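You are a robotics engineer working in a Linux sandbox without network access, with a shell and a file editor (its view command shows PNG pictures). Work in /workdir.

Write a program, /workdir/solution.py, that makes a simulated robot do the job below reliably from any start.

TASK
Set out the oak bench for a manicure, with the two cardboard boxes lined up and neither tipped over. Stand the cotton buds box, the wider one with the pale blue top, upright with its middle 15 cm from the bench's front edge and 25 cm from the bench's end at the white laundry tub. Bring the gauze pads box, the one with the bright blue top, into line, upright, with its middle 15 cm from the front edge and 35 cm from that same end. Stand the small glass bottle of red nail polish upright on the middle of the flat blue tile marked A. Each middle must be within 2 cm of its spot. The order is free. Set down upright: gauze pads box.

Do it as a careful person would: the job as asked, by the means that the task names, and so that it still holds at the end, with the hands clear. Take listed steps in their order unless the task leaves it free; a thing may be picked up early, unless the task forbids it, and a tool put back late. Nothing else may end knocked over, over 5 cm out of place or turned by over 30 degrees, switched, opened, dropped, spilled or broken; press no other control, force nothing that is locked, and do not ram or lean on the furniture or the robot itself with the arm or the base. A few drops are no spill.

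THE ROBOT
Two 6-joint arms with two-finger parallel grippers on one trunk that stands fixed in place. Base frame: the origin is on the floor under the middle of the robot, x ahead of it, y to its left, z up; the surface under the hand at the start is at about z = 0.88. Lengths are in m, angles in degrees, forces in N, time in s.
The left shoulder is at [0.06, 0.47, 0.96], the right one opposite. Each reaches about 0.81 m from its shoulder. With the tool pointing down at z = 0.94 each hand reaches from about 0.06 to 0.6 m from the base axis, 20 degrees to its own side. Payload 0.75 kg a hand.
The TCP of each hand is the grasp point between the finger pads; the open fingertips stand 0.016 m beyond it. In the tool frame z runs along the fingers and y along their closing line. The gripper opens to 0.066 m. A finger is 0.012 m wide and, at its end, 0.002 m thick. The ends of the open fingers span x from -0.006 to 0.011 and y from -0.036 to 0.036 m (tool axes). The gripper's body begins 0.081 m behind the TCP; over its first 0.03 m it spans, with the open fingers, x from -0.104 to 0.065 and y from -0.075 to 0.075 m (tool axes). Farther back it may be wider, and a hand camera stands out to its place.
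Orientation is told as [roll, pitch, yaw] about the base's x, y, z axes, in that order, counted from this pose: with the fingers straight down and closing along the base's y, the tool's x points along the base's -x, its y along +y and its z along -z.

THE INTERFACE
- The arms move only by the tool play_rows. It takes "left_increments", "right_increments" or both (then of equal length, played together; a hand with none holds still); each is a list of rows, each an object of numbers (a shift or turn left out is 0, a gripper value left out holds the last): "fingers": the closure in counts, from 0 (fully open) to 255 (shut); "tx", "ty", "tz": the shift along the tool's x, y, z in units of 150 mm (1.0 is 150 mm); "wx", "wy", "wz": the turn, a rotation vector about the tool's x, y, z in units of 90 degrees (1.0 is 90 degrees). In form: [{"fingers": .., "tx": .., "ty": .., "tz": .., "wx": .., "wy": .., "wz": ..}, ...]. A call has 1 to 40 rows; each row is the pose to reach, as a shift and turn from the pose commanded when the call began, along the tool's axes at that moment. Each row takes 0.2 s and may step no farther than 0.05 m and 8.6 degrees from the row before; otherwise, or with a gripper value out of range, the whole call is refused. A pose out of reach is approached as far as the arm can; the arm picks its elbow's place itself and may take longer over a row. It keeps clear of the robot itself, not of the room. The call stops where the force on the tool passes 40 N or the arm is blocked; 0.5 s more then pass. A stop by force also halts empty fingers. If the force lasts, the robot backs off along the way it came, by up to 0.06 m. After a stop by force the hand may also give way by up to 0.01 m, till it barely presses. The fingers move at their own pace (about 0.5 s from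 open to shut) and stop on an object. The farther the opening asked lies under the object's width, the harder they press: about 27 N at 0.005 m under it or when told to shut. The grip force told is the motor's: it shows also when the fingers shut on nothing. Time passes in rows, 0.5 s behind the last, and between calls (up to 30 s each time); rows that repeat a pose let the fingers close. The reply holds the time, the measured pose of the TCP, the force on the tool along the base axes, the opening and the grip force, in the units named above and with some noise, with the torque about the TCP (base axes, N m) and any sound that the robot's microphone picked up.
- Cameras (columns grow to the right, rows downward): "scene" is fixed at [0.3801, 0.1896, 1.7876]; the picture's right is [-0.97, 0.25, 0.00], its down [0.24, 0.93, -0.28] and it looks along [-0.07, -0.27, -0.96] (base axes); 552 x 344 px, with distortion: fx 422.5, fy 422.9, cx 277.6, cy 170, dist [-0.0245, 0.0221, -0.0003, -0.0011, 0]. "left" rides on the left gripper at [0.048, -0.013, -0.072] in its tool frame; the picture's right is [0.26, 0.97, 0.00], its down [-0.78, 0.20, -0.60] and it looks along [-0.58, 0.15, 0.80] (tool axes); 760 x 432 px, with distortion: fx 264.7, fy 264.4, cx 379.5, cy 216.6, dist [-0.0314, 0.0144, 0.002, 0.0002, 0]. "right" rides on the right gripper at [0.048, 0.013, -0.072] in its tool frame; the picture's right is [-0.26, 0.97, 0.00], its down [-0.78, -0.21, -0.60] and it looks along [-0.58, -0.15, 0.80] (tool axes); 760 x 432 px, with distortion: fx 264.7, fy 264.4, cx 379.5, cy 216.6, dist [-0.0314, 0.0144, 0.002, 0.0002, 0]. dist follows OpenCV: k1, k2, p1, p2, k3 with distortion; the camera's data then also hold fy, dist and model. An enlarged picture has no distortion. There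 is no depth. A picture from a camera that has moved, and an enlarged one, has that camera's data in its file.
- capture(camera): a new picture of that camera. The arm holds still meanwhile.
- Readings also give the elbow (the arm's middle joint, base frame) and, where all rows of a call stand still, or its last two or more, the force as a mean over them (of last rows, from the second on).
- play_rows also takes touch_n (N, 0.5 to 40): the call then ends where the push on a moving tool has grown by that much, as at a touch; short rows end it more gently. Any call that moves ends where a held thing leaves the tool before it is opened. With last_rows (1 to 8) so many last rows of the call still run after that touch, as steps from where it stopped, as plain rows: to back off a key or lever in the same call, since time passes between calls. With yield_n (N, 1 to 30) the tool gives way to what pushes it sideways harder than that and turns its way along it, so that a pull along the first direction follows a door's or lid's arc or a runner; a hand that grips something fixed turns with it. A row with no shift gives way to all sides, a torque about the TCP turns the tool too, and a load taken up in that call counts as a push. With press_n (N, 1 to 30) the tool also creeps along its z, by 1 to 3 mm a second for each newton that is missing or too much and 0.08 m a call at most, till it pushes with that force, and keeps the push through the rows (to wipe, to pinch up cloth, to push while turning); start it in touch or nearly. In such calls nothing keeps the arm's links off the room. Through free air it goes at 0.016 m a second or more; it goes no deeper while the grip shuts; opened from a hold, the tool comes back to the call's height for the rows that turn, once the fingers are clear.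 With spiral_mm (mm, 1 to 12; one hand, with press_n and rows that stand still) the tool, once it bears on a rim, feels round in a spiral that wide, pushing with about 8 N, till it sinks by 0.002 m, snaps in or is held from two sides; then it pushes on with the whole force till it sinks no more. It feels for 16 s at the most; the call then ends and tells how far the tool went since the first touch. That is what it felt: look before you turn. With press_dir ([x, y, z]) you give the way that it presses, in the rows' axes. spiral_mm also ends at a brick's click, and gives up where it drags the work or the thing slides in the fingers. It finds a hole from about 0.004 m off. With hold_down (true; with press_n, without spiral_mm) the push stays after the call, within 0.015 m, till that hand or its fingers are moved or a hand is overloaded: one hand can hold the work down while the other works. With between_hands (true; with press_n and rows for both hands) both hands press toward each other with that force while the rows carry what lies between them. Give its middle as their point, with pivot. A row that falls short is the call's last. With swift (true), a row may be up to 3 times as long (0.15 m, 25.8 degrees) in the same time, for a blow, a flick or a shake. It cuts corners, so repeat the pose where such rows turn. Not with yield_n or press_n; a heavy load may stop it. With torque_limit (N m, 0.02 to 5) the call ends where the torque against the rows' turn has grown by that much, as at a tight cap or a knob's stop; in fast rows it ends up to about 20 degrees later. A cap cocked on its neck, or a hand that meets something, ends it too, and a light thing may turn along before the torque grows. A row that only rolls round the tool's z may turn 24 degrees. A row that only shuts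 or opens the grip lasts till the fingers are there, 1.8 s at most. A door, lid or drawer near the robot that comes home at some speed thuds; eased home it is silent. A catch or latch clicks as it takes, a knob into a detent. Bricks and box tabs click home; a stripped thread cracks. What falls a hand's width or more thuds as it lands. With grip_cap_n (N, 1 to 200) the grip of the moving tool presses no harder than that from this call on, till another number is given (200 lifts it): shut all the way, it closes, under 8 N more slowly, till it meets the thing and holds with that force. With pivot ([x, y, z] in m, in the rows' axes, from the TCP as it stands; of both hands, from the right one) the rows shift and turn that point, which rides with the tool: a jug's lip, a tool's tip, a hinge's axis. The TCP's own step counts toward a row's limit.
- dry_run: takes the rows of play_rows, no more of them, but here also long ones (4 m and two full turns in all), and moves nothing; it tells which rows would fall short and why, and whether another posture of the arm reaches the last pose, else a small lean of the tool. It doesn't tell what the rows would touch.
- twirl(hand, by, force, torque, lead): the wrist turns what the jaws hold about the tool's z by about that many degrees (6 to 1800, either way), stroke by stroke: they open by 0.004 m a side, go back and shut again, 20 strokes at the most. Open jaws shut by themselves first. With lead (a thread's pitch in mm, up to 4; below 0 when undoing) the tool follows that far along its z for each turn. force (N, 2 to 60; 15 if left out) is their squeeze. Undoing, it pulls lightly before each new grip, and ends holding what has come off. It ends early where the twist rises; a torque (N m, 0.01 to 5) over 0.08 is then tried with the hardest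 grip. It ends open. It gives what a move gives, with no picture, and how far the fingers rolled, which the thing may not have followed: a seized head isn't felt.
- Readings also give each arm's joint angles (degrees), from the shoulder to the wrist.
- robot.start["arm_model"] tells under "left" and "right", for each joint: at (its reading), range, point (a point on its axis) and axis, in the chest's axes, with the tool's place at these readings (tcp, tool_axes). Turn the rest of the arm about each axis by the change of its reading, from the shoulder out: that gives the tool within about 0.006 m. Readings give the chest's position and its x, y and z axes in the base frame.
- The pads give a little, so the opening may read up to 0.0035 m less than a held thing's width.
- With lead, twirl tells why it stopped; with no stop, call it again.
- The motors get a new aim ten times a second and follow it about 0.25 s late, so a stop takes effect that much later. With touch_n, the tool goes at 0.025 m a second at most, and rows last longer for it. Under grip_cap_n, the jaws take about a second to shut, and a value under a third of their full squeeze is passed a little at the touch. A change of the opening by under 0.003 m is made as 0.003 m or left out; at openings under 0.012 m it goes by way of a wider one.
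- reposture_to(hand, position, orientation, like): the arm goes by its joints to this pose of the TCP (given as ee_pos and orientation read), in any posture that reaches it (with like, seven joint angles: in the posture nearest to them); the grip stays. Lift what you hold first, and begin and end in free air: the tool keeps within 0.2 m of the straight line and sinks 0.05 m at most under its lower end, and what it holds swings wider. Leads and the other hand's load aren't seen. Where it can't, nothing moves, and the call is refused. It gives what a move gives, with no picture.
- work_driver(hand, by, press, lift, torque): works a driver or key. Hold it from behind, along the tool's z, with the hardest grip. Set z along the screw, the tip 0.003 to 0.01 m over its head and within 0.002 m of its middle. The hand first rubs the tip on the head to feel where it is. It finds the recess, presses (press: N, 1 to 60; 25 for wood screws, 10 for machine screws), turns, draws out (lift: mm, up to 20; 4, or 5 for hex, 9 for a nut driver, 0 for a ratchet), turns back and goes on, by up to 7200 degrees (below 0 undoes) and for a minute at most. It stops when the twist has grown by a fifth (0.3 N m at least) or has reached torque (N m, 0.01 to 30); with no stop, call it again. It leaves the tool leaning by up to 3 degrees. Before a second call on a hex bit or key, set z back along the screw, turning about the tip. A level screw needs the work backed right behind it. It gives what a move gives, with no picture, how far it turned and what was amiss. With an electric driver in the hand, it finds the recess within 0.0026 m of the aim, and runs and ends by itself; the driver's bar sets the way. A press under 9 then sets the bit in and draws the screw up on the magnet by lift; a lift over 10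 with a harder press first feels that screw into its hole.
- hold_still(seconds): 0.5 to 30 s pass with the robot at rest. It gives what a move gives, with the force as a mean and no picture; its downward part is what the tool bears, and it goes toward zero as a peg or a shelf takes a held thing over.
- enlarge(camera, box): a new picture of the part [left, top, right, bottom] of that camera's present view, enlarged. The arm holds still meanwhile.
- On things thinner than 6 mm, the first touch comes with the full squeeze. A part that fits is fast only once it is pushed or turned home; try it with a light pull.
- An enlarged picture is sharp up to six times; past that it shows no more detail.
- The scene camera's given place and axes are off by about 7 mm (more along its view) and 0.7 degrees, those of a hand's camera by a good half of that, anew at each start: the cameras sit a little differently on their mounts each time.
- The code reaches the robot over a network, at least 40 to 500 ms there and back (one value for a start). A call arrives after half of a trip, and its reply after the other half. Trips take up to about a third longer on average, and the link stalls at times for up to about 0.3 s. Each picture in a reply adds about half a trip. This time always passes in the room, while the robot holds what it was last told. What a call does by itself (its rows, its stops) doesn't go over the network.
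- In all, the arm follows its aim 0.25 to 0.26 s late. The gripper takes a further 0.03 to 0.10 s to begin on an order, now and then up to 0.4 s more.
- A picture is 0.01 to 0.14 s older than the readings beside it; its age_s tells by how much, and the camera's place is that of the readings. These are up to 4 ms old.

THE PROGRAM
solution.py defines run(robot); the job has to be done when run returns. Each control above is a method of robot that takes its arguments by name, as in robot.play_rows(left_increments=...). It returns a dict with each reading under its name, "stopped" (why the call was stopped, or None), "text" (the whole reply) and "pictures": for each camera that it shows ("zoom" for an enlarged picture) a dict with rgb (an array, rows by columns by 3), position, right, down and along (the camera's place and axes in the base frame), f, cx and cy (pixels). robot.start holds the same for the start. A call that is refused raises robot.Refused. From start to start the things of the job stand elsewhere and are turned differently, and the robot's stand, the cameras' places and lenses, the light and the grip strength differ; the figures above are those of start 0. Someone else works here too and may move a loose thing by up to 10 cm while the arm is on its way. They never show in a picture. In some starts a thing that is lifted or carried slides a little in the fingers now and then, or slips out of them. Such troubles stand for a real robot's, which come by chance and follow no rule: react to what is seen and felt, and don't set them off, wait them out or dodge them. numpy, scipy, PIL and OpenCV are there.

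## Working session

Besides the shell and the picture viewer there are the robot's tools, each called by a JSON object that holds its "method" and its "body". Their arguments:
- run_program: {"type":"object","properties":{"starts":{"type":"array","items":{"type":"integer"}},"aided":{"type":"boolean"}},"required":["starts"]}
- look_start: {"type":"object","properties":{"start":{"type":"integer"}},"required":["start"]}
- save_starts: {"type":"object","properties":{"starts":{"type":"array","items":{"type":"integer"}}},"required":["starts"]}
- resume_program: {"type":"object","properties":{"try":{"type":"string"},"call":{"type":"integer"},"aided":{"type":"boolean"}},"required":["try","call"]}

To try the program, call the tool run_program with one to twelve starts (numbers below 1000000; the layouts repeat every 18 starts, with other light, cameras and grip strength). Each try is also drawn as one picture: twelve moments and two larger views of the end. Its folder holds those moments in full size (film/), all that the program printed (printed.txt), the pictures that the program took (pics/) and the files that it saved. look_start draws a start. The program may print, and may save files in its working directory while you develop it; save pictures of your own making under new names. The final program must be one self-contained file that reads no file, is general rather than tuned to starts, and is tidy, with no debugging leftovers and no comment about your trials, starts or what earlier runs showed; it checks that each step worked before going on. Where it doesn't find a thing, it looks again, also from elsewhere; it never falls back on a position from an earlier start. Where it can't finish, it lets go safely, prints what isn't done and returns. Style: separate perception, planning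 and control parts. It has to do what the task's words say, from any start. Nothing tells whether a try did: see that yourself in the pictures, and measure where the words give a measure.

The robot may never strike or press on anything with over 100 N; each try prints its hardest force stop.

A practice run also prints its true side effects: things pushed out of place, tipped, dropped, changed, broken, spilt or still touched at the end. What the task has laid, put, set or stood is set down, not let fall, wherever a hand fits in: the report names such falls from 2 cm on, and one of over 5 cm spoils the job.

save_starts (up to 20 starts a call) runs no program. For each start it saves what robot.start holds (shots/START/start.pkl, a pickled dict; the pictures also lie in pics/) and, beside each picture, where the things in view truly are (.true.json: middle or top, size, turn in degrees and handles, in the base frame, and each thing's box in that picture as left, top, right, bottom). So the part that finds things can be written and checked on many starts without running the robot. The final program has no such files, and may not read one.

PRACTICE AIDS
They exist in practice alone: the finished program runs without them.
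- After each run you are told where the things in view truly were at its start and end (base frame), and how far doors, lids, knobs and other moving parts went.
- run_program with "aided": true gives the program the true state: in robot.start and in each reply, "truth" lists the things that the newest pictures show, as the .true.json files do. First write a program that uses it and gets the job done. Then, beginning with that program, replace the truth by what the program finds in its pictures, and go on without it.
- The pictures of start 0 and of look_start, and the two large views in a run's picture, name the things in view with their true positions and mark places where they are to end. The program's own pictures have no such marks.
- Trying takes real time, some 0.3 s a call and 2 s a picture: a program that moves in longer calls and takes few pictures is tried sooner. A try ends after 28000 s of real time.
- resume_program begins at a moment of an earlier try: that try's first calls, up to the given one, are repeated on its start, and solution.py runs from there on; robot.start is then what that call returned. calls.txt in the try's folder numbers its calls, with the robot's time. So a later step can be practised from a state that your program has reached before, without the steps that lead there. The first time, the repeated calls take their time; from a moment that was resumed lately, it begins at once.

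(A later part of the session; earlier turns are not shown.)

```bash
cd /workdir && cat src/20_survey.py
```

```text
# ---------------------------------------------------------------------------------------------
# Perception: one estimate of the bench, the things and the errors of cameras and hands
# ---------------------------------------------------------------------------------------------

BENCH = "bench"
BENCH_EDGES = ((BENCH, 0), (BENCH, 1))
UNKNOWN = np.diag([0.2, 0.2, 1.0]) ** 2
NEARBY = np.diag([0.01, 0.01, 0.1]) ** 2
WORK_REGION = (0.15, -0.65, 0.78, 0.60)
CELL = 0.01
GRID = np.stack(np.meshgrid(np.arange(WORK_REGION[0], WORK_REGION[2], CELL),
                            np.arange(WORK_REGION[1], WORK_REGION[3], CELL), indexing="ij"), axis=-1)
HAND_ERROR = np.diag([0.006] * 3 + [2.5 * DEGREE] * 3) ** 2


@dataclass(eq=False)
class View:
    """A picture, the camera that took it and, for a hand's camera, the tool's reading."""
    picture: Picture
    source: str
    tool: Frame = None


@dataclass(eq=False)
class Sighting:
    """The edges of a thing, or one edge of the bench, as found in a picture.

    Of the `whole` number of points on its outline, some are in view and some of those were found.
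    """
    part: object
    body: object
    foot: float
    pose: np.ndarray
    edges: list
    found: int = 0
    in_view: int = 0
    whole: int = 0

    @property
    def share(self):
        return self.found / max(self.in_view, 1)

    def shows(self, share_in_view, share_of_whole):
        return self.share >= share_in_view and self.found >= max(LEAST_POINTS, share_of_whole * self.whole)


class Survey:
    """A Kalman filter whose measurements are the edges found in pictures."""

    def __init__(self, scene_picture):
        along = scene_picture.given.axes[:, 2]
        scene = block_diag(0.007 ** 2 * np.eye(3) + 0.012 ** 2 * np.outer(along, along),
                           (0.6 * DEGREE) ** 2 * np.eye(3))
        blocks = {"scene": scene, "left": HAND_ERROR, "right": HAND_ERROR,
                  BENCH: np.diag([0.2, 0.3, 0.1]) ** 2, **{thing: UNKNOWN for thing in THINGS}}
        ends = np.cumsum([len(block) for block in blocks.values()])
        self.at = {key: slice(end - len(blocks[key]), end) for key, end in zip(blocks, ends)}
        self.cov = block_diag(*blocks.values())
        self.mean = np.zeros(len(self.cov))
        self.mean[self.at[BENCH]] = [0.24, -0.45, 0.0]
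        self.known = set()
        self.mounts = {}
        self.last_tools = {}
        self.clutter = np.zeros(GRID.shape[:2], bool)

    def pose(self, body):
        return self.mean[self.at[body]].copy() if body in self.known or body == BENCH else None

    def layout(self):
        return {thing: self.pose(thing) for thing in THINGS if thing in self.known}

    def true_tool(self, hand, tool, state=None):
        """Where a tool that reads `tool` truly is."""
        error = (self.mean if state is None else state)[self.at[hand]]
        return tool.nudged(error[:3], error[3:])

    def reading_for(self, hand, tool):
        """What a tool has to read in order to be truly at `tool`."""
        error = self.mean[self.at[hand]]
        return tool.nudged(-error[:3], -error[3:])

    def camera(self, view, state):
        if view.source in HANDS:
            return self.true_tool(view.source, view.tool, state) @ self.mounts[view.source]
        error = state[self.at["scene"]]
        return view.picture.given.nudged(error[:3], error[3:])

    def forget(self, thing):
        self.known.discard(thing)
        self.cov = self._loosened(self.cov, thing)

    def expect(self, thing, pose):
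        """Notes where a thing has been put, until a picture tells better."""
        self.known.add(thing)
        self.mean[self.at[thing]] = pose
        self.cov = self._loosened(self.cov, thing, NEARBY)

    def _loosened(self, cov, body, prior=UNKNOWN):
        cov, at = cov.copy(), self.at[body]
        cov[at, :] = cov[:, at] = 0.0
        cov[at, at] = prior
        return cov

    def _drift(self, hand, tool):
        """A hand's error changes with its posture, the more the farther it has gone."""
        last = self.last_tools.get(hand, tool)
        gone = np.linalg.norm(tool.origin - last.origin) + 0.2 * np.linalg.norm(rotvec_of(tool.axes @ last.axes.T))
        kept, at = np.exp(-(gone + 0.004) / 0.8), self.at[hand]
        self.mean[at] *= kept
        self.cov[at, :] *= kept
        self.cov[:, at] *= kept
        self.cov[at, at] += (1 - kept ** 2) * HAND_ERROR
        self.last_tools[hand] = tool

    def _misses(self, view, state, sighting):
        camera, frame = self.camera(view, state), standing(state[self.at[sighting.body]], sighting.foot)
        return np.concatenate([misses(view.picture, camera, frame, edges) for edges in sighting.edges])

    def _solve(self, view, mean, cov, sightings, state, robust=True):
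        """The most likely (state, covariance, cost), given a prior and some sightings."""
        prior = np.linalg.inv(cov)
        indices = np.arange(len(mean))
        for _ in range(4):
            information, gradient = prior.copy(), prior @ (state - mean)
            cost = (state - mean) @ gradient
            for sighting in sightings:
                used = np.concatenate([indices[self.at[view.source]], indices[self.at[sighting.body]]])
                miss = self._misses(view, state, sighting)
                slopes = np.column_stack([self._misses(view, state + 1e-6 * (indices == k), sighting) - miss
                                          for k in used]) / 1e-6
                weights = (1 / (1 + (miss / 0.7) ** 2) if robust else np.ones(len(miss))) / 3
                information[np.ix_(used, used)] += slopes.T @ (slopes * weights[:, None])
                gradient[used] += slopes.T @ (weights * miss)
                cost += weights @ miss ** 2
            state = state - np.linalg.solve(information, gradient)
        return state, np.linalg.inv(information), cost

    def _sight(self, view, part, pose, prior):
        """Fits one thing or bench edge on its own, starting at `pose`, and tells how well it shows."""
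        body = BENCH if part in BENCH_EDGES else part
        picture, at = view.picture, self.at[body]
        foot = foot_height(body, pose, self.pose(TILE))
        mean, cov = self.mean.copy(), self._loosened(self.cov, body, prior)
        mean[at] = pose
        state = mean
        for reach in (5, 3, 2):
            camera, frame = self.camera(view, state), standing(state[at], foot)
            eye = frame.to_own(camera.origin)
            outlines = [bench_outline(eye, part[1])] if body == BENCH else thing_outlines(body, eye)
            outlines = [outline for outline in outlines if outline.cue or reach < 5]
            edges = [trace(picture, camera, frame, outline, reach) for outline in outlines]
            if sum(len(e.points) for e in edges) < LEAST_POINTS:
                break
            state, _, _ = self._solve(view, mean, cov, [Sighting(part, body, foot, pose, edges)], state)
        camera, frame = self.camera(view, state), standing(state[at], foot)
        edges = [fitting(picture, camera, frame, e) for e in edges]
        cued = [(outline, e) for outline, e in zip(outlines, edges) if outline.cue]
        return Sighting(part, body, foot, state[at], edges, found=sum(len(e.points) for _, e in cued),
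                        in_view=sum(e.in_view for _, e in cued), whole=sum(len(o.points) for o, _ in cued))

    def _sight_thing(self, view, thing):
        """Looks for a thing at its last place and, unless it plainly stands there, all round.

        Returns a sighting or None, and whether that last place is in view and empty.
        """
        picture, camera, old = view.picture, self.camera(view, self.mean), self.pose(thing)
        best, vacated = None, False
        if old is not None:
            foot = foot_height(thing, old, self.pose(TILE))
            near = self._sight(view, thing, nearest_fit(picture, camera, thing, foot, old), NEARBY)
            vacated = near.in_view > max(2 * LEAST_POINTS, 0.3 * near.whole) and near.share < 0.25
            if near.shows(0.6, 0.2):
                best = near
        if camera.origin[2] > BENCH_Z + thing.size[2] + 0.02 and not (best and best.share > 0.88):
            region = WORK_REGION if old is None or vacated else (*(old[:2] - 0.2), *(old[:2] + 0.2))
            for pose in likely_poses(picture, camera, thing, self.pose(TILE), region)[:3]:
                if old is not None:
                    pose[2] = old[2] + wrap(pose[2] - old[2], SYMMETRY[thing.shape])
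                found = self._sight(view, thing, pose, UNKNOWN)
                if found.shows(0.68, 0.45) and (best is None or found.found > 1.1 * best.found):
                    best = found
        return best, vacated

    def _sight_bench(self, view, edge, pose):
        part = (BENCH, edge)
        play = 0.05 if part in self.known else (0.14, 0.3)[edge]
        twist = (6 if view.source in HANDS or (BENCH, 0) not in self.known and edge == 0 else 1.5) * DEGREE
        pose = likely_bench(view.picture, self.camera(view, self.mean), pose, edge, play, twist)
        if pose is None:
            return None
        sighting = self._sight(view, part, pose, UNKNOWN)
        return sighting if sighting.shows(0.6, 0.12) else None

    def _behind(self, view, layout, body):
        """The view with those things masked out that may stand between the camera and a body."""
        camera = self.camera(view, self.mean)
        ranges = {thing: np.linalg.norm(pose[:2] - camera.origin[:2]) for thing, pose in layout.items()}
        if body in (TILE, BENCH):
            before = [thing for thing in layout if thing is not body]
        else:
            before = [thing for thing in layout if thing is not TILE and ranges[thing] < ranges.get(body, 0.0)]
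        hulls = [placed(thing, layout[thing], layout).to_base(corners(thing, 0.002)) for thing in before]
        return replace(view, picture=view.picture.without(camera, hulls, 2))

    def take_in(self, view, held=None):
        """Updates the estimate with a picture. Returns the things and bench edges seen in it."""
        if view.source in HANDS:
            self._drift(view.source, view.tool)
        layout, sightings = self.layout(), []
        for thing in (thing for thing in THINGS if thing is not held):
            sighting, vacated = self._sight_thing(self._behind(view, layout, thing), thing)
            if sighting:
                layout[thing] = sighting.pose
                sightings.append(sighting)
            elif vacated:
                self.forget(thing)
        bare = self._behind(view, layout, BENCH)
        front = self._sight_bench(bare, 0, self.pose(BENCH))
        end = self._sight_bench(bare, 1, front.pose if front and (BENCH, 1) not in self.known else self.pose(BENCH))
        sightings += [sighting for sighting in (front, end) if sighting]
        self._absorb(view, sightings)
        if view.source == "scene":
            self._map_clutter(bare)
        return {sighting.part for sighting in sightings}

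    def _map_clutter(self, view):
        """Notes the cells of the bench top at which something other than bare oak shows."""
        picture = view.picture
        pixels = picture.project(self.camera(view, self.mean), np.dstack([GRID, np.full(GRID.shape[:2], BENCH_Z)]))
        shown = picture.sample(picture.clear, pixels) > 0.99
        covered = (picture.sample(picture.cues["bare"], pixels) < 0.5) & shown
        covered = cv2.morphologyEx(covered.astype(np.uint8), cv2.MORPH_OPEN, np.ones((2, 2), np.uint8)) > 0
        self.clutter = np.where(shown, covered, self.clutter)

    def _absorb(self, view, sightings):
        """Solves for all sightings together, dropping old places that no longer fit."""
        def solve(loose, used):
            mean, cov = self.mean.copy(), self.cov
            for sighting in loose:
                mean[self.at[sighting.body]] = sighting.pose
                cov = self._loosened(cov, sighting.body)
            return self._solve(view, mean, cov, used, mean, robust=False)

        loose = [s for s in sightings if s.body != BENCH and (s.body not in self.known or view.source == "scene")]
        best = solve(loose, sightings)
        while best[2] > 25:
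            trials = [(solve(loose, [t for t in sightings if t is not s]) if s.body == BENCH
                       else solve(loose + [s], sightings), s) for s in sightings if s not in loose]
            trial, culprit = min(trials, key=lambda t: t[0][2], default=(best, None))
            if trial[2] > best[2] - 25:
                break
            best = trial
            if culprit.body == BENCH:
                sightings.remove(culprit)
            else:
                loose.append(culprit)
        self.mean, self.cov, _ = best
        self.known.update(sighting.part for sighting in sightings)


def hand_view(survey, hand, data, reply, load=()):
    """A hand camera's picture, with the fingers and the load (given in the tool frame) masked out."""
    fingers = both_fingers(reply[hand + "_grip_width"])
    return View(Picture(data).without(survey.mounts[hand], [*fingers, *load], 4), hand, read_tool(reply, hand))


def scene_view(survey, data, reply, load=()):
    """A picture of the scene camera, with the arms and the load (given in the base frame) masked out."""
    view = View(Picture(data), "scene")
    cube = lattice(*[[-0.045, 0.045]] * 3)
    bodies = list(load)
    for hand in HANDS:
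        tool = read_tool(reply, hand)
        bodies += [tool.to_base(block_corners(block)) for block in HAND_BLOCKS]
        bodies += [tool.to_base(finger) for finger in both_fingers(reply[hand + "_grip_width"])]
        bodies.append(np.vstack([reply[hand + "_elbow"] + cube, tool.to_base(UP * WRIST_Z) + cube]))
    margin = round(0.012 * view.picture.focal[0])
    return replace(view, picture=view.picture.without(survey.camera(view, survey.mean), bodies, margin))
```

```bash
cd /workdir && cat src/30_linkage.py src/40_plan.py
```

```text
# ---------------------------------------------------------------------------------------------
# Planning: what an arm can reach
# ---------------------------------------------------------------------------------------------

WRIST_AXES = np.array([[0.0, 0.0, -1.0], [0.0, 1.0, 0.0], [1.0, 0.0, 0.0]])


def excess(amount, scale):
    """A cost that is zero up to zero and grows with the square beyond."""
    return (np.maximum(amount, 0.0) / scale) ** 2


class Linkage:
    """An arm with its elbow up. Its angles: swing, shoulder, elbow, forearm roll, wrist bend, tool roll."""

    def __init__(self, model, chest):
        self.shoulder, elbow, wrist = chest.to_base(np.array(model["point"])[[1, 3, 5]])
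        self.upper_arm = np.linalg.norm(elbow - self.shoulder)
        self.forearm = np.linalg.norm(wrist - elbow)

    def stretch(self, tool):
        return np.linalg.norm(tool.to_base(UP * WRIST_Z) - self.shoulder)

    def angles(self, tool):
        x, y, z = tool.to_base(UP * WRIST_Z) - self.shoulder
        a, b = self.upper_arm, self.forearm
        elbow = np.arccos(np.clip((x * x + y * y + z * z - a * a - b * b) / (2 * a * b), -1, 1))
        swing = np.arctan2(y, x)
        shoulder = -np.arctan2(z, np.hypot(x, y)) - np.arctan2(b * np.sin(elbow), a + b * np.cos(elbow))
        m = (yawed(swing) @ pitched(shoulder + elbow)).T @ tool.axes @ WRIST_AXES
        return np.array([swing, shoulder, elbow, np.arctan2(m[1, 0], -m[2, 0]),
                         np.arccos(np.clip(m[0, 0], -1, 1)), np.arctan2(m[0, 1], m[0, 2])])

    def tool(self, angles):
        swing, shoulder, elbow, forearm_roll, bend, tool_roll = angles
        upper, fore = yawed(swing) @ pitched(shoulder), yawed(swing) @ pitched(shoulder + elbow)
        wrist = self.shoulder + self.upper_arm * upper[:, 0] + self.forearm * fore[:, 0]
        axes = fore @ turn([forearm_roll, 0, 0]) @ pitched(bend) @ turn([tool_roll, 0, 0]) @ WRIST_AXES.T
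        return Frame(wrist - WRIST_Z * axes[:, 2], axes)

    def strain(self, tool, lenient=False):
        """How awkward a pose is: about 0 where it is easy, infinite where it is out of the question."""
        stretch = self.stretch(tool)
        most_stretch, least_bend = (0.588, 11) if lenient else (0.58, 14)
        if not 0.2 < stretch < most_stretch:
            return np.inf
        forearm_roll, bend, tool_roll = self.angles(tool)[3:] / DEGREE
        if not least_bend < bend < 118 or abs(forearm_roll) > 95 or abs(tool_roll) > 150:
            return np.inf
        return (excess(stretch - 0.53, 0.035) + excess(30 - bend, 15)
                + excess(abs(forearm_roll), 70) + excess(abs(tool_roll), 150))


# ---------------------------------------------------------------------------------------------
# Planning: goals, grips and ways across the bench
# ---------------------------------------------------------------------------------------------

CARRY_HEIGHT = 0.017
OVER_TILE = TILE.size[2] + 0.011
GATE = (TILE.size[0] + BOTTLE.size[0]) / 2 + 0.013
STAND_OFF, LINE_UP = 0.09, 0.055
LEAST_GAP = 0.003
RELAY_COST = 5.0
ORDER = (BOTTLE, COTTON, GAUZE)


@dataclass(frozen=True, eq=False)
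class Move:
    """One pick and place or, with no opening, one shove. The grip is the tool's frame in the thing's own frame."""
    thing: Thing
    hand: str
    grip: Frame
    start: np.ndarray
    end: np.ndarray
    cost: float
    to_goal: bool = True
    opening: float = FULL_OPENING


def filled(low, high, spacing):
    return lattice(*[np.linspace(a, b, int(np.ceil((b - a) / spacing)) + 1) for a, b in zip(low, high)])


@functools.cache
def hand_points(opening):
    """Points all over the hand, in the tool frame."""
    points = [np.unique((finger[:, None] + finger).reshape(-1, 3) / 2, axis=0) for finger in both_fingers(opening)]
    return np.vstack(points + [filled(*block, 0.025) for block in HAND_BLOCKS])


def thing_points(thing):
    """Points all round a thing's sides, in its own frame."""
    if thing is BOTTLE:
        return rings([(thing.size[0] / 2, z) for z in np.linspace(0.0, thing.size[2], 5)], 12)
    half = np.array(thing.size) * [0.5, 0.5, 0.0]
    points = filled(-half, half + UP * thing.size[2], 0.022)
    return points[np.isclose(np.abs(points[:, :2]), half[:2]).any(axis=1)]


def gap_to(points, thing, frame):
    """The least distance of points (along the last axis but one) from the block that holds a thing."""
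    half = np.array(thing.size) / 2
    beyond = np.abs(frame.to_own(points) - UP * half[2]) - half
    return (np.linalg.norm(np.maximum(beyond, 0), axis=-1) + np.minimum(beyond.max(axis=-1), 0)).min(axis=-1)


def backed_off(tool, distance):
    """A tool drawn back along its fingers, and a little upward."""
    return tool.nudged(distance * (0.15 * UP - tool.axes[:, 2]))


def leaning(lean, x, z):
    """The tool with its pads at (x, 0, z), closing along y, and its fingers leaning along x by some degrees."""
    axes = pitched(-lean * DEGREE) @ TOOL_DOWN
    return Frame(np.array([x, 0.0, z]) - PAD_Z * axes[:, 2], axes)


def grips_for(thing):
    """(cost, grip) pairs. The pads sit so low that a thing that slides down when carried stays between them."""
    if thing.shape == "bottle":
        holds = [(lean, 0.0, 0.049) for lean in range(15, 61, 5)]
    else:
        holds = [(lean, offset, thing.size[2] - 0.030) for lean in range(0, 51, 7) for offset in span(0.033, 0.011)]
    return [(excess(lean, 45) + excess(abs(offset), 0.014), leaning(lean, offset, height))
            for lean, offset, height in holds]


def goal_of(thing, layout, bench):
    """Where a thing belongs: the bottle on the tile, a box lengthwise along the front edge."""
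    if thing is BOTTLE:
        return layout[TILE].copy()
    return np.array([*standing(bench).to_base(np.array([*SPOTS[thing], 0.0]))[:2], bench[2] + np.pi / 2])


def is_set_out(thing, layout, bench, tolerance):
    if thing not in layout or thing is BOTTLE and TILE not in layout:
        return False
    error = layout[thing] - goal_of(thing, layout, bench)
    return np.linalg.norm(error[:2]) < tolerance and abs(wrap(error[2], SYMMETRY[thing.shape])) < 10 * DEGREE


class Planner:
    """Plans for one layout of the things."""

    def __init__(self, linkages, layout, bench, clutter, failures):
        self.linkages, self.layout, self.bench, self.failures = linkages, layout, bench, failures
        self.frames = {thing: placed(thing, pose, layout) for thing, pose in layout.items()}
        self.clutter_gaps = cv2.distanceTransform((~clutter).astype(np.uint8), cv2.DIST_L2, 3) * CELL

    def _free_room(self, places):
        """How far the bench is bare round each of some places."""
        cells = np.clip(np.round((places - GRID[0, 0]) / CELL).astype(int), 0, np.array(GRID.shape[:2]) - 1)
        return self.clutter_gaps[tuple(cells.T)]

    def _gap(self, points, ignored):
        gaps = [gap_to(points, thing, frame) for thing, frame in self.frames.items() if thing not in ignored]
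        return np.min(gaps + [np.ones(points.shape[:-2])], axis=0)

    def _room_for(self, thing, pose):
        """How much room a thing would have at a pose."""
        ignored = (thing, TILE) if thing is BOTTLE else (thing,)
        return self._gap(placed(thing, pose, self.layout).to_base(thing_points(thing)), ignored)

    def destination(self, thing):
        """The goal; for a box, shifted a little away from its neighbour's so that the two never rub."""
        goal = goal_of(thing, self.layout, self.bench)
        if thing is BOTTLE:
            return goal
        away = unit(goal - goal_of(GAUZE if thing is COTTON else COTTON, self.layout, self.bench))
        choices = [goal + shift * away for shift in (0.003, 0.005, 0.007, 0.009)]
        return next((pose for pose in choices if self._room_for(thing, pose) > 0.012), choices[-1])

    def stance_cost(self, thing, hand, grip, pose, opening=FULL_OPENING, lenient=False):
        """The cost of reaching in to hold a thing that stands at a pose."""
        frame = placed(thing, pose, self.layout)
        tool = frame @ grip
        strain = max(self.linkages[hand].strain(station, lenient)
                     for station in (tool, tool.nudged(UP * CARRY_HEIGHT), backed_off(tool, STAND_OFF)))
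        if np.isinf(strain):
            return np.inf
        points = np.vstack([backed_off(tool, back).to_base(hand_points(width))
                            for back, width in ((0.0, opening), (0.03, opening), (LINE_UP, FULL_OPENING))])
        points = points[points[:, 2] < BENCH_Z + 0.11]
        gap = min(self._gap(points, (thing,)), gap_to(points, thing, frame), points[:, 2].min() - BENCH_Z - 0.012)
        return strain + excess(0.012 - gap, 0.004) if gap > (0.0 if lenient else LEAST_GAP) else np.inf

    def _yaws(self, thing, hand, pose):
        """The yaws that describe a thing at a pose equally well, and so the sides to come from."""
        if thing.shape == "box":
            return [wrap(pose[2]), wrap(pose[2] + np.pi)]
        x, y = pose[:2] - self.linkages[hand].shoulder[:2]
        return np.arctan2(y, x) + span(45 * DEGREE, 15 * DEGREE)

    def _stances(self, thing, pose, grips):
        """For each hand and grip that works at a pose: its (cost, pose) from the best side."""
        stances = {}
        for hand, (_, grip) in itertools.product(HANDS, grips):
            poses = [np.array([*pose[:2], yaw]) for yaw in self._yaws(thing, hand, pose)]
            costs = [self.stance_cost(thing, hand, grip, choice) for choice in poses]
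            if np.isfinite(min(costs)):
                stances[hand, grip] = (min(costs), poses[np.argmin(costs)])
        return stances

    def _fresh_grips(self, thing):
        """The thing's grips, with those made dearer that have already failed where it now stands."""
        failed = [move.grip for move in self.failures
                  if move.thing is thing and np.linalg.norm(move.start[:2] - self.layout[thing][:2]) < 0.015]
        return [(cost + sum(apart(grip, other)[1] < 9 * DEGREE for other in failed), grip)
                for cost, grip in grips_for(thing)]

    @staticmethod
    def _cheapest(thing, grips, picks, places):
        moves = [Move(thing, hand, grip, picks[hand, grip][1], places[hand, grip][1],
                      cost + picks[hand, grip][0] + places[hand, grip][0])
                 for hand, (cost, grip) in itertools.product(HANDS, grips)
                 if (hand, grip) in picks and (hand, grip) in places]
        return min(moves, key=lambda move: move.cost, default=None)

    def _spare_spots(self, thing):
        """Poses on bare bench, clear of the other things, about where both hands reach."""
        places = lattice(self.bench[0] + np.arange(0.10, 0.30, 0.045), span(0.12, 0.04))
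        poses = [np.array([*place, self.bench[2] + np.pi / 2])
                 for place in places[self._free_room(places) > thing.size[0] / 2]]
        return [pose for pose in poses
                if self._gap(standing(pose).to_base(thing_points(thing)), (thing,)) > 0.025]

    def next_move(self, undone):
        """The move to make next: to a goal if that is easy, else to a spare spot, else a shove. None if stuck."""
        options, moves = {}, []
        for thing in undone:
            grips, goal = self._fresh_grips(thing), self.destination(thing)
            picks, places = self._stances(thing, self.layout[thing], grips), {}
            if self._room_for(thing, goal) > LEAST_GAP:
                places = self._stances(thing, goal, grips)
            options[thing] = (grips, picks, places)
            direct = self._cheapest(thing, grips, picks, places)
            if direct and direct.cost < RELAY_COST:
                return direct
            moves += [direct] if direct else []
            moves += self._relays(thing, grips, picks, places) if places else []
            if moves and min(move.cost for move in moves) < 2 * RELAY_COST:
                break
        if not moves:
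            moves = [move for thing, (grips, picks, _) in options.items() for move in self._relays(thing, grips, picks)]
        if not moves:
            moves = [move for thing, (grips, picks, _) in options.items() if thing.shape == "box" and not picks
                     for move in self._shoves(thing, grips)]
        return min(moves, key=lambda move: move.cost, default=None)

    def _shoves(self, thing, grips):
        """Moves that push a box lengthwise, low down, from where no fingers fit beside it to where they do."""
        pose, half, moves = self.layout[thing], thing.size[0] / 2, []
        pushes = [leaning(lean, -half - 0.016, 0.04) for lean in range(25, 51, 5)]
        for yaw, length in itertools.product((pose[2], pose[2] + np.pi), (0.05, 0.07, 0.09, 0.11)):
            start, ahead = np.array([*pose[:2], yaw]), yawed(yaw)[:, 0]
            end = start + length * ahead
            if self._room_for(thing, end) < -LEAST_GAP or self._free_room((end + half * ahead)[:2]) < 0.02:
                continue
            picks = self._stances(thing, end - 0.02 * ahead, grips)
            pick = self._cheapest(thing, grips, picks, picks)
            for hand, push in itertools.product(HANDS, pushes if pick else []):
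                cost = sum(self.stance_cost(thing, hand, push, place, opening=0.0) for place in (start, end))
                moves.append(Move(thing, hand, push, start, end, cost + pick.cost + 60 * length, False, opening=0.0))
        return [move for move in moves if np.isfinite(move.cost)]

    def _relays(self, thing, grips, picks, places=None):
        """Moves to spare spots, each with the cost of going on from there to `places`, if given."""
        moves = []
        for spot in self._spare_spots(thing):
            if np.linalg.norm(spot[:2] - self.layout[thing][:2]) < 0.03:
                continue
            stances = self._stances(thing, spot, grips)
            legs = [self._cheapest(thing, grips, picks, stances)]
            legs += [self._cheapest(thing, grips, stances, places)] if places else []
            if all(legs):
                length = sum(np.linalg.norm(leg.end[:2] - leg.start[:2]) for leg in legs)
                moves.append(replace(legs[0], cost=sum(leg.cost for leg in legs) + 3 * length + 2, to_goal=False))
        return moves

    def redirected(self, move):
        """A move under way, with its end brought up to date or, if that has become unfit, replaced."""
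        thing = move.thing
        ends = [(move.end, False)]
        if move.to_goal:
            ends = [(self.destination(thing), True)] if thing is not BOTTLE or TILE in self.layout else []
        spares = sorted(self._spare_spots(thing), key=lambda spot: np.linalg.norm(spot[:2] - move.end[:2]))
        for end, to_goal in ends + [(spot, False) for spot in [move.start, *spares]]:
            yaw = move.end[2] + wrap(end[2] - move.end[2], SYMMETRY[thing.shape])
            for pose in [np.array([*end[:2], choice]) for choice in (yaw, *self._yaws(thing, move.hand, end))]:
                if (abs(wrap(pose[2] - move.end[2])) < np.pi / 2 and self._room_for(thing, pose) > LEAST_GAP
                        and np.isfinite(self.stance_cost(thing, move.hand, move.grip, pose, lenient=True))):
                    return replace(move, end=pose, to_goal=to_goal)
        return replace(move, end=move.start, to_goal=False)

    def resting_place(self, thing, frame):
        """Where to put down a thing held at `frame` without more ado: right there, but not on the tile's edge."""
        pose = pose_of(frame)
        if thing is BOTTLE and TILE in self.layout and frame.origin[2] > BENCH_Z + TILE.size[2] / 2:
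            if gap_to(standing(pose).origin[None], TILE, self.frames[TILE]) < BOTTLE.size[0] / 2 + LEAST_GAP:
                pose[:2] = self.layout[TILE][:2]
        return pose

    def _gates(self, move, start):
        """The places by which a move may come to its end, and a fee for each.

        The bottle goes onto the tile over the middle of a side, best along the closing line:
        should it slide down on the rim, the pads then keep it from toppling.
        """
        if move.thing is not BOTTLE or not move.to_goal or np.linalg.norm(start[:2] - move.end[:2]) < GATE - 0.006:
            return move.end[None, :2], np.zeros(1)
        sides = self.layout[TILE][2] + np.arange(4) * np.pi / 2
        return move.end[:2] + GATE * np.column_stack([np.cos(sides), np.sin(sides)]), np.cos(sides - move.end[2]) ** 2

    def lifted(self, thing, pose):
        """The frame of a thing carried over a pose: so low that, if it slides down, it stays between the fingers."""
        level = CARRY_HEIGHT
        if thing is BOTTLE and TILE in self.layout:
            distance = np.linalg.norm(pose[:2] - self.layout[TILE][:2])
            level = np.interp(distance, [GATE + 0.002, GATE + 0.025], [OVER_TILE, CARRY_HEIGHT])
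        return standing(pose, BENCH_Z + level)

    def carry_way(self, move, start):
        """The frames that the held thing passes, just over the bench and round all that stands on it."""
        thing, end = move.thing, move.end

        def yaw_at(places):
            gone, left = (np.linalg.norm(places - pose[:2], axis=-1) for pose in (start, end))
            return start[2] + wrap(end[2] - start[2]) * gone / np.maximum(gone + left, 1e-9)

        def carried(points, places):
            spun = (points[:, 0] + 1j * points[:, 1]) * np.exp(1j * yaw_at(places))[:, None]
            flat = np.stack([spun.real, spun.imag], axis=-1) + places[:, None]
            return np.dstack([flat, np.broadcast_to(BENCH_Z + points[:, 2], spun.shape)])

        low, high = np.minimum(start, end)[:2] - 0.14, np.maximum(start, end)[:2] + 0.14
        gates, fees = self._gates(move, start)
        places = np.vstack([start[:2], gates, GRID[((GRID > low) & (GRID < high)).all(axis=2)]])
        tool = move.grip.nudged(UP * CARRY_HEIGHT)
        points = np.vstack([thing_points(thing), tool.to_base(hand_points(thing.size[1]))])
        gaps = self._gap(carried(points[points[:, 2] < 0.11], places), (thing,))
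        wrists = carried(tool.to_base(UP * WRIST_Z)[None], places)[:, 0]
        stretch = np.linalg.norm(wrists - self.linkages[move.hand].shoulder, axis=1)
        tolls = (1 + excess(0.035 - gaps, 0.01) + excess(0.008 - gaps, 0.0005) + excess(stretch - 0.56, 0.005)
                 + excess(0.04 - self._free_room(places), 0.02) + excess(self.bench[0] + 0.09 - places[:, 0], 0.01))
        way = np.vstack([cheapest_way(places, tolls, fees), end[:2]])
        return [self.lifted(thing, pose) for pose in np.column_stack([way, yaw_at(way)])]


def cheapest_way(places, tolls, fees):
    """A smooth line over places that each take a toll by the metre.

    It leads from the first place to one of those that follow it in the list and have a fee.
    """
    a, b = KDTree(places).query_pairs(2.3 * CELL, output_type="ndarray").T
    weights = np.linalg.norm(places[a] - places[b], axis=1) * (tolls[a] + tolls[b]) + 1e-9
    graph = sparse.coo_matrix((weights, (a, b)), shape=(len(places),) * 2)
    costs, toward_start = dijkstra(graph, directed=False, indices=0, return_predecessors=True)
    route = [1 + np.argmin(costs[1:1 + len(fees)] + fees)]
    while route[-1]:
        route.append(max(0, toward_start[route[-1]]))
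    way = places[route[::-1]]
    for _ in range(2):
        way[1:-1] = (way[:-2] + 2 * way[1:-1] + way[2:]) / 4
    return way


def next_leg(thing, way):
    """A way up to its next stop. The bottle stops just before and just after the tile's rim, never over it."""
    stops = (0.0, 0.014, GATE, 0.15, 0.27) if thing is BOTTLE else (0.0, 0.05, 0.16, 0.27)
    steps = [apart(a, b)[0] for a, b in zip(way, way[1:])]
    left = np.append(np.cumsum(steps[::-1])[::-1], 0.0)
    stop = max((stop for stop in stops if stop < left[0] - 0.007), default=0.0)
    last = np.argmax(left <= stop + 1e-6)
    return [*way[1:last], between(way[last - 1], way[last], (left[last - 1] - stop) / steps[last - 1])]
```

```bash
cd /workdir && cat src/50_arm.py src/60_job.py
```

```text
# ---------------------------------------------------------------------------------------------
# Control: the arms
# ---------------------------------------------------------------------------------------------

TRAVEL_Z = 1.045
SAG = 0.007
SHUT, OPEN = 255, 0
GRIP_FORCE = 10.0


class Setback(Exception):
    """A step did not go as planned."""


class Rig:
    """The robot, and its latest readings."""

    def __init__(self, robot):
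        self.robot, self.reply = robot, robot.start

    def _call(self, control, **arguments):
        try:
            return getattr(self.robot, control)(**arguments)
        except self.robot.Refused as refusal:
            raise Setback(f"{control} was refused ({refusal})") from refusal

    def act(self, control, **arguments):
        self.reply = self._call(control, **arguments)
        return self.reply

    def picture(self, camera, box=None):
        if box is None:
            return self._call("capture", camera=camera)["pictures"][camera]
        return self._call("enlarge", camera=camera, box=box)["pictures"]["zoom"]


def paced(stations, stride):
    """Frames along a line of stations, at most `stride` apart, and closer at its start and end."""
    spans = [max(np.array(apart(a, b)) / [stride, 6 * DEGREE]) + 1e-9 for a, b in zip(stations, stations[1:])]
    marks = np.concatenate([[0.0], np.cumsum(spans)])
    steps = np.array([0.35, 0.7] + [1.0] * max(0, int(np.ceil(marks[-1] - 1.9))) + [0.6, 0.25])
    frames = []
    for mark in np.cumsum(steps) / steps.sum() * marks[-1]:
        k = min(np.searchsorted(marks, mark), len(spans)) - 1
        frames.append(between(stations[k], stations[k + 1], (mark - marks[k]) / spans[k]))
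    return frames


class Arm:
    """Brings a hand to given readings.

    Each soft joint comes to rest off its command by a lag that depends on the way it last
    turned. The commands make up for these lags, which are measured anew after each free move.
    """

    def __init__(self, rig, hand):
        start = rig.robot.start
        chest = Frame(np.array(start["chest position"]), np.array(start["chest axes"]).T)
        self.rig, self.hand = rig, hand
        self.linkage = Linkage(start["arm_model"][hand], chest)
        self.rising_lags = np.radians([-0.1, 0.2, -0.1, -0.15, -0.3, -0.15])
        self.falling_lags = np.radians([0.15, 1.9, 0.85, 0.1, 0.35, 0.25])
        self.rising = np.ones(6, bool)
        self.command = None

    @property
    def tool(self):
        return read_tool(self.rig.reply, self.hand)

    @property
    def opening(self):
        return self.rig.reply[self.hand + "_grip_width"]

    def holds(self, width):
        """Tells whether the fingers press on something of about that width."""
        return abs(self.opening - width + 0.002) < 0.006 and self.rig.reply[self.hand + "_grasp_force"] > 2.0

    def _lag_scales(self, tool):
        """The shoulder's lag in lifting grows with the arm's overhang."""
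        overhang = np.linalg.norm((tool.to_base(UP * WRIST_Z) - self.linkage.shoulder)[:2])
        return np.where(self.rising, 1.0, [1.0, overhang / 0.4, 1.0, 1.0, 1.0, 1.0])

    def _anchor(self):
        """Makes the commanded pose known, by commanding one that keeps the hand about where it is."""
        reply, command = self.rig.reply, self.tool.nudged(UP * SAG)
        self.rig.act("reposture_to", hand=self.hand, position=command.origin.tolist(),
                     orientation=reply[self.hand + "_orientation"], like=reply[self.hand + "_joint angles"])
        self.command = command

    def _commands_for(self, tools):
        """The commands that lead through `tools`, and how far each joint then has last run."""
        reached, command = self.linkage.angles(self.tool), self.linkage.angles(self.command)
        commands, runs = [self.command], np.zeros(6)
        for tool in tools:
            change = self.linkage.angles(tool) - reached
            goes_on = (change > 0) == self.rising
            turning = np.abs(change) > np.where(goes_on, 0.04, 0.12) * DEGREE
            runs = np.where(turning, runs * goes_on + np.abs(change), runs)
            self.rising = np.where(turning, change > 0, self.rising)
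            reached = reached + change * turning
            lags = np.where(self.rising, self.rising_lags, self.falling_lags) * self._lag_scales(tool)
            command = np.where(turning, reached - lags, command)
            last, target = commands[-1], self.linkage.tool(command)
            count = int(max(np.array(apart(last, target)) / [0.048, 8.3 * DEGREE])) + 1
            commands += [between(last, target, (k + 1) / count) for k in range(count)]
        return commands[1:], runs

    def _row_to(self, command):
        step = self.command.inverse() @ command
        values = np.concatenate([step.origin / 0.15, rotvec_of(step.axes) / (np.pi / 2)])
        return dict(zip(("tx", "ty", "tz", "wx", "wy", "wz"), values.tolist()))

    def _play(self, rows, **options):
        reply = self.rig.act("play_rows", **{self.hand + "_increments": rows}, **options)
        if reply["stopped"] or any("out of reach" in name for name in reply):
            self.command = None
            raise Setback(f"the {self.hand} arm stopped short ({reply['stopped'] or 'out of reach'})")

    def follow(self, tools, free=True):
        """Passes through readings, one a row. The move is free unless it ends against something."""
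        if self.command is None:
            self._anchor()
        commands, runs = self._commands_for(tools)
        commands.append(commands[-1])
        for first in range(0, len(commands), 40):
            batch = commands[first:first + 40]
            self._play([self._row_to(command) for command in batch])
            self.command = batch[-1]
        if free:
            lags = (self.linkage.angles(self.tool) - self.linkage.angles(self.command)) / self._lag_scales(self.tool)
            weights = 0.7 * (runs > 0.5 * DEGREE)
            for known, side in ((self.rising_lags, self.rising), (self.falling_lags, ~self.rising)):
                known += weights * side * np.clip(lags - known, -DEGREE, DEGREE)

    def go(self, *stations, stride=0.03, free=True):
        self.follow(paced([self.tool, *stations], stride), free)

    def settle(self, tool, tolerances, free=True):
        """Corrects what is left between the reading and a pose close by, given tolerances along its axes."""
        for _ in range(2):
            if (np.abs(tool.to_own(self.tool.origin)) > tolerances).any() or apart(self.tool, tool)[1] > 1.5 * DEGREE:
                self.follow([tool], free)

    def travel(self, tool):
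        """Goes to a pose by a way well over the things on the bench."""
        self.go(*[station.nudged(UP * max(0.0, TRAVEL_Z - station.origin[2])) for station in (self.tool, tool)], tool)

    def set_fingers(self, closure):
        self._play([{"fingers": closure}] * 2, grip_cap_n=GRIP_FORCE)


# ---------------------------------------------------------------------------------------------
# Control: looking, and the steps of the job
# ---------------------------------------------------------------------------------------------

PARKED = {"left": Frame(np.array([0.30, 0.50, 1.12]), TOOL_DOWN),
          "right": Frame(np.array([0.28, -0.42, 1.12]), TOOL_DOWN)}
LOOKOUTS = [(hand, Frame(np.array(place), yawed(heading * DEGREE) @ TOOL_DOWN)) for hand, place, heading in (
    ("right", (0.33, -0.25, 1.12), -70), ("right", (0.30, -0.15, 1.12), 0), ("right", (0.36, -0.20, 1.12), 60),
    ("left", (0.30, 0.15, 1.12), 0), ("left", (0.36, 0.32, 1.12), -70))]
ALL_PARTS = {*THINGS, *BENCH_EDGES}
NEEDS = {BOTTLE: {BOTTLE, TILE}, COTTON: {COTTON, *BENCH_EDGES}, GAUZE: {GAUZE, *BENCH_EDGES}}
CLOSE_ENOUGH = 0.012
LEAST_SLIDE, MOST_SLIDE = 0.002, 0.007
HOVER = 0.008
MOST_TRIES = 10


@dataclass(frozen=True, eq=False)
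class Load:
    """A thing in a hand, with the tool's frame in the thing's own frame as taken and as last seen."""
    thing: Thing
    hand: str
    taken: Frame
    grip: Frame


class Job:
    """Sets out the things one at a time, looking before and after each step."""

    def __init__(self, robot):
        self.rig = Rig(robot)
        self.arms = {hand: Arm(self.rig, hand) for hand in HANDS}
        self.scene = Picture(robot.start["pictures"]["scene"])
        self.survey = Survey(self.scene)
        self.load = None
        self.failures = []
        self.tries = dict.fromkeys(ORDER, 0)

    # Looking

    def _mount(self, hand, data):
        picture, tool = Picture(data), self.arms[hand].tool
        return locate_hand_camera(picture, tool) or tool.inverse() @ picture.given

    def _take_in(self, camera, data):
        load, hulls = self.load, []
        if load:
            hull = load.grip.to_own(corners(load.thing, 0.005))
            if camera == "scene":
                hulls = [self.survey.true_tool(load.hand, self.arms[load.hand].tool).to_base(hull)]
            elif camera == load.hand:
                hulls = [hull]
        if camera == "scene":
            view = scene_view(self.survey, data, self.rig.reply, hulls)
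        else:
            view = hand_view(self.survey, camera, data, self.rig.reply, hulls)
        return self.survey.take_in(view, load and load.thing)

    def look(self, camera):
        return self._take_in(camera, self.rig.picture(camera))

    def look_closely(self, places):
        """Looks at an enlarged part of the scene camera's view that holds the given places."""
        scene = self.scene
        points = (np.array([place[:2] for place in places])[:, None] + lattice(*[[-0.09, 0.09]] * 2)).reshape(-1, 2)
        pixels = scene.project(scene.given, np.column_stack([points, np.full(len(points), BENCH_Z + 0.04)]))
        box = np.clip([pixels.min(axis=0), pixels.max(axis=0)], 0, [scene.width, scene.height]).astype(int)
        if (box[1] - box[0]).min() < 20:
            return set()
        return self._take_in("scene", self.rig.picture("scene", box.ravel().tolist()))

    def park(self):
        for hand, arm in self.arms.items():
            if apart(arm.tool, PARKED[hand])[0] > 0.03:
                arm.travel(PARKED[hand])

    def survey_bench(self):
        """With the hands clear, finds all things anew. Whatever does not show is forgotten."""
        self.park()
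        seen = self.look("scene") | self.survey.known.difference(THINGS)
        if not seen >= set(THINGS):
            seen |= self.look_closely([*self.survey.layout().values(), (0.35, -0.2), (0.58, 0.25)])
        for thing in set(THINGS) - seen:
            self.survey.forget(thing)
        for hand, tool in LOOKOUTS:
            if seen >= ALL_PARTS:
                break
            self.arms[hand].travel(tool)
            seen |= self.look(hand)
            self.arms[hand].travel(PARKED[hand])

    def planner(self):
        linkages = {hand: arm.linkage for hand, arm in self.arms.items()}
        return Planner(linkages, self.survey.layout(), self.survey.pose(BENCH), self.survey.clutter, self.failures)

    # Moving one thing

    def _refreshed(self, move):
        """The move with its start brought up to date, provided that the thing has stayed there."""
        pose, thing = self.survey.pose(move.thing), move.thing
        if pose is None:
            raise Setback(f"the {thing.name} is no longer where it was")
        twist = wrap(pose[2] - move.start[2], SYMMETRY[thing.shape])
        if np.linalg.norm(pose[:2] - move.start[:2]) > 0.02 or abs(twist) > 12 * DEGREE:
            raise Setback(f"the {thing.name} is no longer where it was")
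        return replace(move, start=np.array([*pose[:2], move.start[2] + twist]))

    def _grip_reading(self, move, back):
        tool = placed(move.thing, move.start, self.survey.layout()) @ move.grip
        return self.survey.reading_for(move.hand, backed_off(tool, back))

    def _sighted(self, move):
        """The move brought up to date with a look from its hand, provided that the hand still fits in."""
        if not any(move.thing in self.look(move.hand) for _ in range(2)):
            raise Setback(f"the {move.thing.name} does not show in front of the hand")
        move = self._refreshed(move)
        cost = self.planner().stance_cost(move.thing, move.hand, move.grip, move.start, move.opening, lenient=True)
        if np.isinf(cost):
            raise Setback(f"the hand cannot reach in to the {move.thing.name} as planned")
        return move

    def line_up(self, move):
        """Brings the open fingers just short of a thing by sight. Returns the move with its true start."""
        arm = self.arms[move.hand]
        arm.travel(self._grip_reading(move, STAND_OFF))
        move = self._sighted(move)
        for _ in range(4):
            aim = self._grip_reading(move, LINE_UP)
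            arm.go(aim, stride=0.015)
            move = self._sighted(move)
            if apart(aim, self._grip_reading(move, LINE_UP))[0] < 0.005:
                return move
        raise Setback(f"the {move.thing.name} does not stay in its place")

    def shove(self, move):
        """Pushes a box along its length with the shut fingertips, and draws them back."""
        arm, start = self.arms[move.hand], self._grip_reading(move, 0.0)
        end = start.nudged(np.linalg.norm(move.end[:2] - move.start[:2]) * yawed(move.start[2])[:, 0])
        arm.set_fingers(SHUT)
        arm.go(start, stride=0.015)
        arm.settle(start, (0.004, 0.002, 0.004))
        self.survey.forget(move.thing)
        arm.go(end, stride=0.008)
        arm.go(backed_off(end, LINE_UP), stride=0.015)

    def close_in(self, move):
        """Brings the open fingers round a thing. Returns the move with its true start."""
        arm = self.arms[move.hand]
        arm.go(self._grip_reading(move, 0.0), stride=0.015)
        self.look(move.hand)
        move = self._refreshed(move)
        arm.settle(self._grip_reading(move, 0.0), (0.004, 0.002, 0.004))
        return move

    def grasp(self, move):
        arm, thing = self.arms[move.hand], move.thing
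        arm.set_fingers(SHUT)
        grip = placed(thing, move.start, self.survey.layout()).inverse() @ self.survey.true_tool(move.hand, arm.tool)
        grip = replace(grip, origin=grip.origin * [1, 0, 1])
        self.load = Load(thing, move.hand, grip, grip)
        self.survey.forget(thing)
        self._feel_load()

    def _feel_load(self):
        load = self.load
        width = 2 * BOTTLE_CAP[0][0] if load.thing is BOTTLE else load.thing.size[1]
        if not self.arms[load.hand].holds(width):
            self.load = None
            raise Setback(f"the {load.thing.name} is not between the fingers")

    def _look_at_load(self):
        """Looks how the load sits in the fingers, and past it. Returns the grip seen, or None."""
        self._feel_load()
        load, mount = self.load, self.survey.mounts[self.load.hand]
        data = self.rig.picture(load.hand)
        picture = Picture(data)
        if load.thing is BOTTLE:
            picture = picture.without(mount, both_fingers(self.arms[load.hand].opening), 3)
        grip = grip_in_view(picture, mount, load.thing, load.taken)
        self.load = replace(load, grip=grip or load.grip)
        self._take_in(load.hand, data)
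        return grip

    def _see_load(self):
        """Tells whether the load sits as it was taken. Any change is looked at again.

        A bottle that no longer shows in the fingers has slid down to the bench: it is no longer a load.
        """
        for _ in range(3):
            last, grip = self.load.grip, self._look_at_load()
            if grip is not None and apart(grip, last)[0] < LEAST_SLIDE:
                break
        if grip is None and self.load.thing is BOTTLE:
            self.load = None
            raise Setback(f"the {BOTTLE.name} has slid out of the grip")
        return grip is not None and apart(grip, self.load.taken)[0] < MOST_SLIDE

    def _load_frame(self):
        load = self.load
        return self.survey.true_tool(load.hand, self.arms[load.hand].tool) @ load.grip.inverse()

    def _holding(self, frame):
        """The reading at which the load stands at `frame`."""
        return self.survey.reading_for(self.load.hand, frame @ self.load.grip)

    def carry(self, move):
        """Lifts the load a little and takes it over its destination. Returns the move with its true end.

        At each stop on the way it looks at the load and at what lies ahead.
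        """
        arm, leg = self.arms[move.hand], [self.planner().lifted(move.thing, move.start)]
        for _ in range(14):
            arm.go(*map(self._holding, leg), stride=0.015)
            arm.settle(self._holding(leg[-1]), (0.004, 0.004, 0.004), free=False)
            here = pose_of(leg[-1])
            if np.linalg.norm(here[:2] - move.end[:2]) > 0.045:
                self.look("scene")
            if not self._see_load():
                raise Setback(f"the {move.thing.name} no longer shows where the fingers took it")
            planner = self.planner()
            move = planner.redirected(move)
            if np.linalg.norm(here[:2] - move.end[:2]) < 0.008:
                return move
            leg = next_leg(move.thing, planner.carry_way(move, here))
        raise Setback(f"the place for the {move.thing.name} keeps changing")

    def set_down(self, pose):
        """Lowers the load at a pose close by until it is borne, and lets go."""
        load, arm = self.load, self.arms[self.load.hand]
        now, rest = self._load_frame(), placed(load.thing, pose, self.survey.layout())
        if apart(now, rest)[0] > HOVER:
            hover = rest.nudged(UP * HOVER)
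            raised = now.nudged(UP * max(0.0, hover.origin[2] - now.origin[2]))
            arm.go(self._holding(raised), self._holding(hover), stride=0.008, free=False)
            self._see_load()
            if self._load_frame().origin[2] > rest.origin[2] + 0.003:
                arm.settle(self._holding(hover), (0.004, 0.003, 0.004), free=False)
        for depth in (0.003, 0.006):
            arm.go(self._holding(rest.nudged(-UP * depth)), stride=0.004, free=False)
            self._feel_load()
            if self._load_frame().origin[2] < rest.origin[2] + 0.002:
                break
        self.survey.expect(load.thing, pose)
        self.load = None
        arm.set_fingers(OPEN)

    def clear_hands(self):
        """Sets down whatever is still held, opens the fingers and draws them back from the bench.

        Fingers that have shut on nothing rise first, so as not to sweep what has slipped out of them.
        """
        if self.load:
            with contextlib.suppress(Setback):
                self._feel_load()
                self.set_down(self.planner().resting_place(self.load.thing, self._load_frame()))
            self.load = None
        for arm in self.arms.values():
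            if arm.opening < 0.005:
                arm.go(arm.tool.nudged(UP * 0.035), stride=0.015)
            if arm.opening < FULL_OPENING - 0.003:
                arm.set_fingers(OPEN)
            if arm.tool.origin[2] < BENCH_Z + 0.12:
                arm.go(backed_off(arm.tool, STAND_OFF), stride=0.015)

    # The whole job

    def undone(self, tolerance):
        layout, bench = self.survey.layout(), self.survey.pose(BENCH)
        return [thing for thing in ORDER if not is_set_out(thing, layout, bench, tolerance)]

    def next_move(self):
        ready = [thing for thing in self.undone(CLOSE_ENOUGH)
                 if self.survey.known >= NEEDS[thing] and self.tries[thing] < MOST_TRIES]
        return self.planner().next_move(ready)

    def make(self, move):
        """Makes a move, which counts as failed until it is through."""
        self.tries[move.thing] += 1
        self.failures.append(move)
        move = self.line_up(move)
        if move.opening:
            move = self.close_in(move)
            self.grasp(move)
            self.set_down(self.carry(move).end)
        else:
            self.shove(move)
        self.failures.pop()

    def do(self):
        """Works in rounds. Each begins by letting go and looking afresh, whatever cut the last one short."""
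        pictures = self.rig.robot.start["pictures"]
        for hand in HANDS:
            self.survey.mounts[hand] = self._mount(hand, pictures[hand])
        for camera in ("scene", *HANDS):
            self._take_in(camera, pictures[camera])
        for moves_left in range(len(ORDER) * MOST_TRIES, -1, -1):
            try:
                self.clear_hands()
                self.survey_bench()
                move = self.next_move() if moves_left else None
                if move is None:
                    break
                self.make(move)
            except Exception as trouble:
                print(f"{type(trouble).__name__}: {trouble}.")
        for thing in self.undone(TOLERANCE):
            print(f"Not done: the {thing.name} is not on its spot.")


def run(robot):
    Job(robot).do()
```

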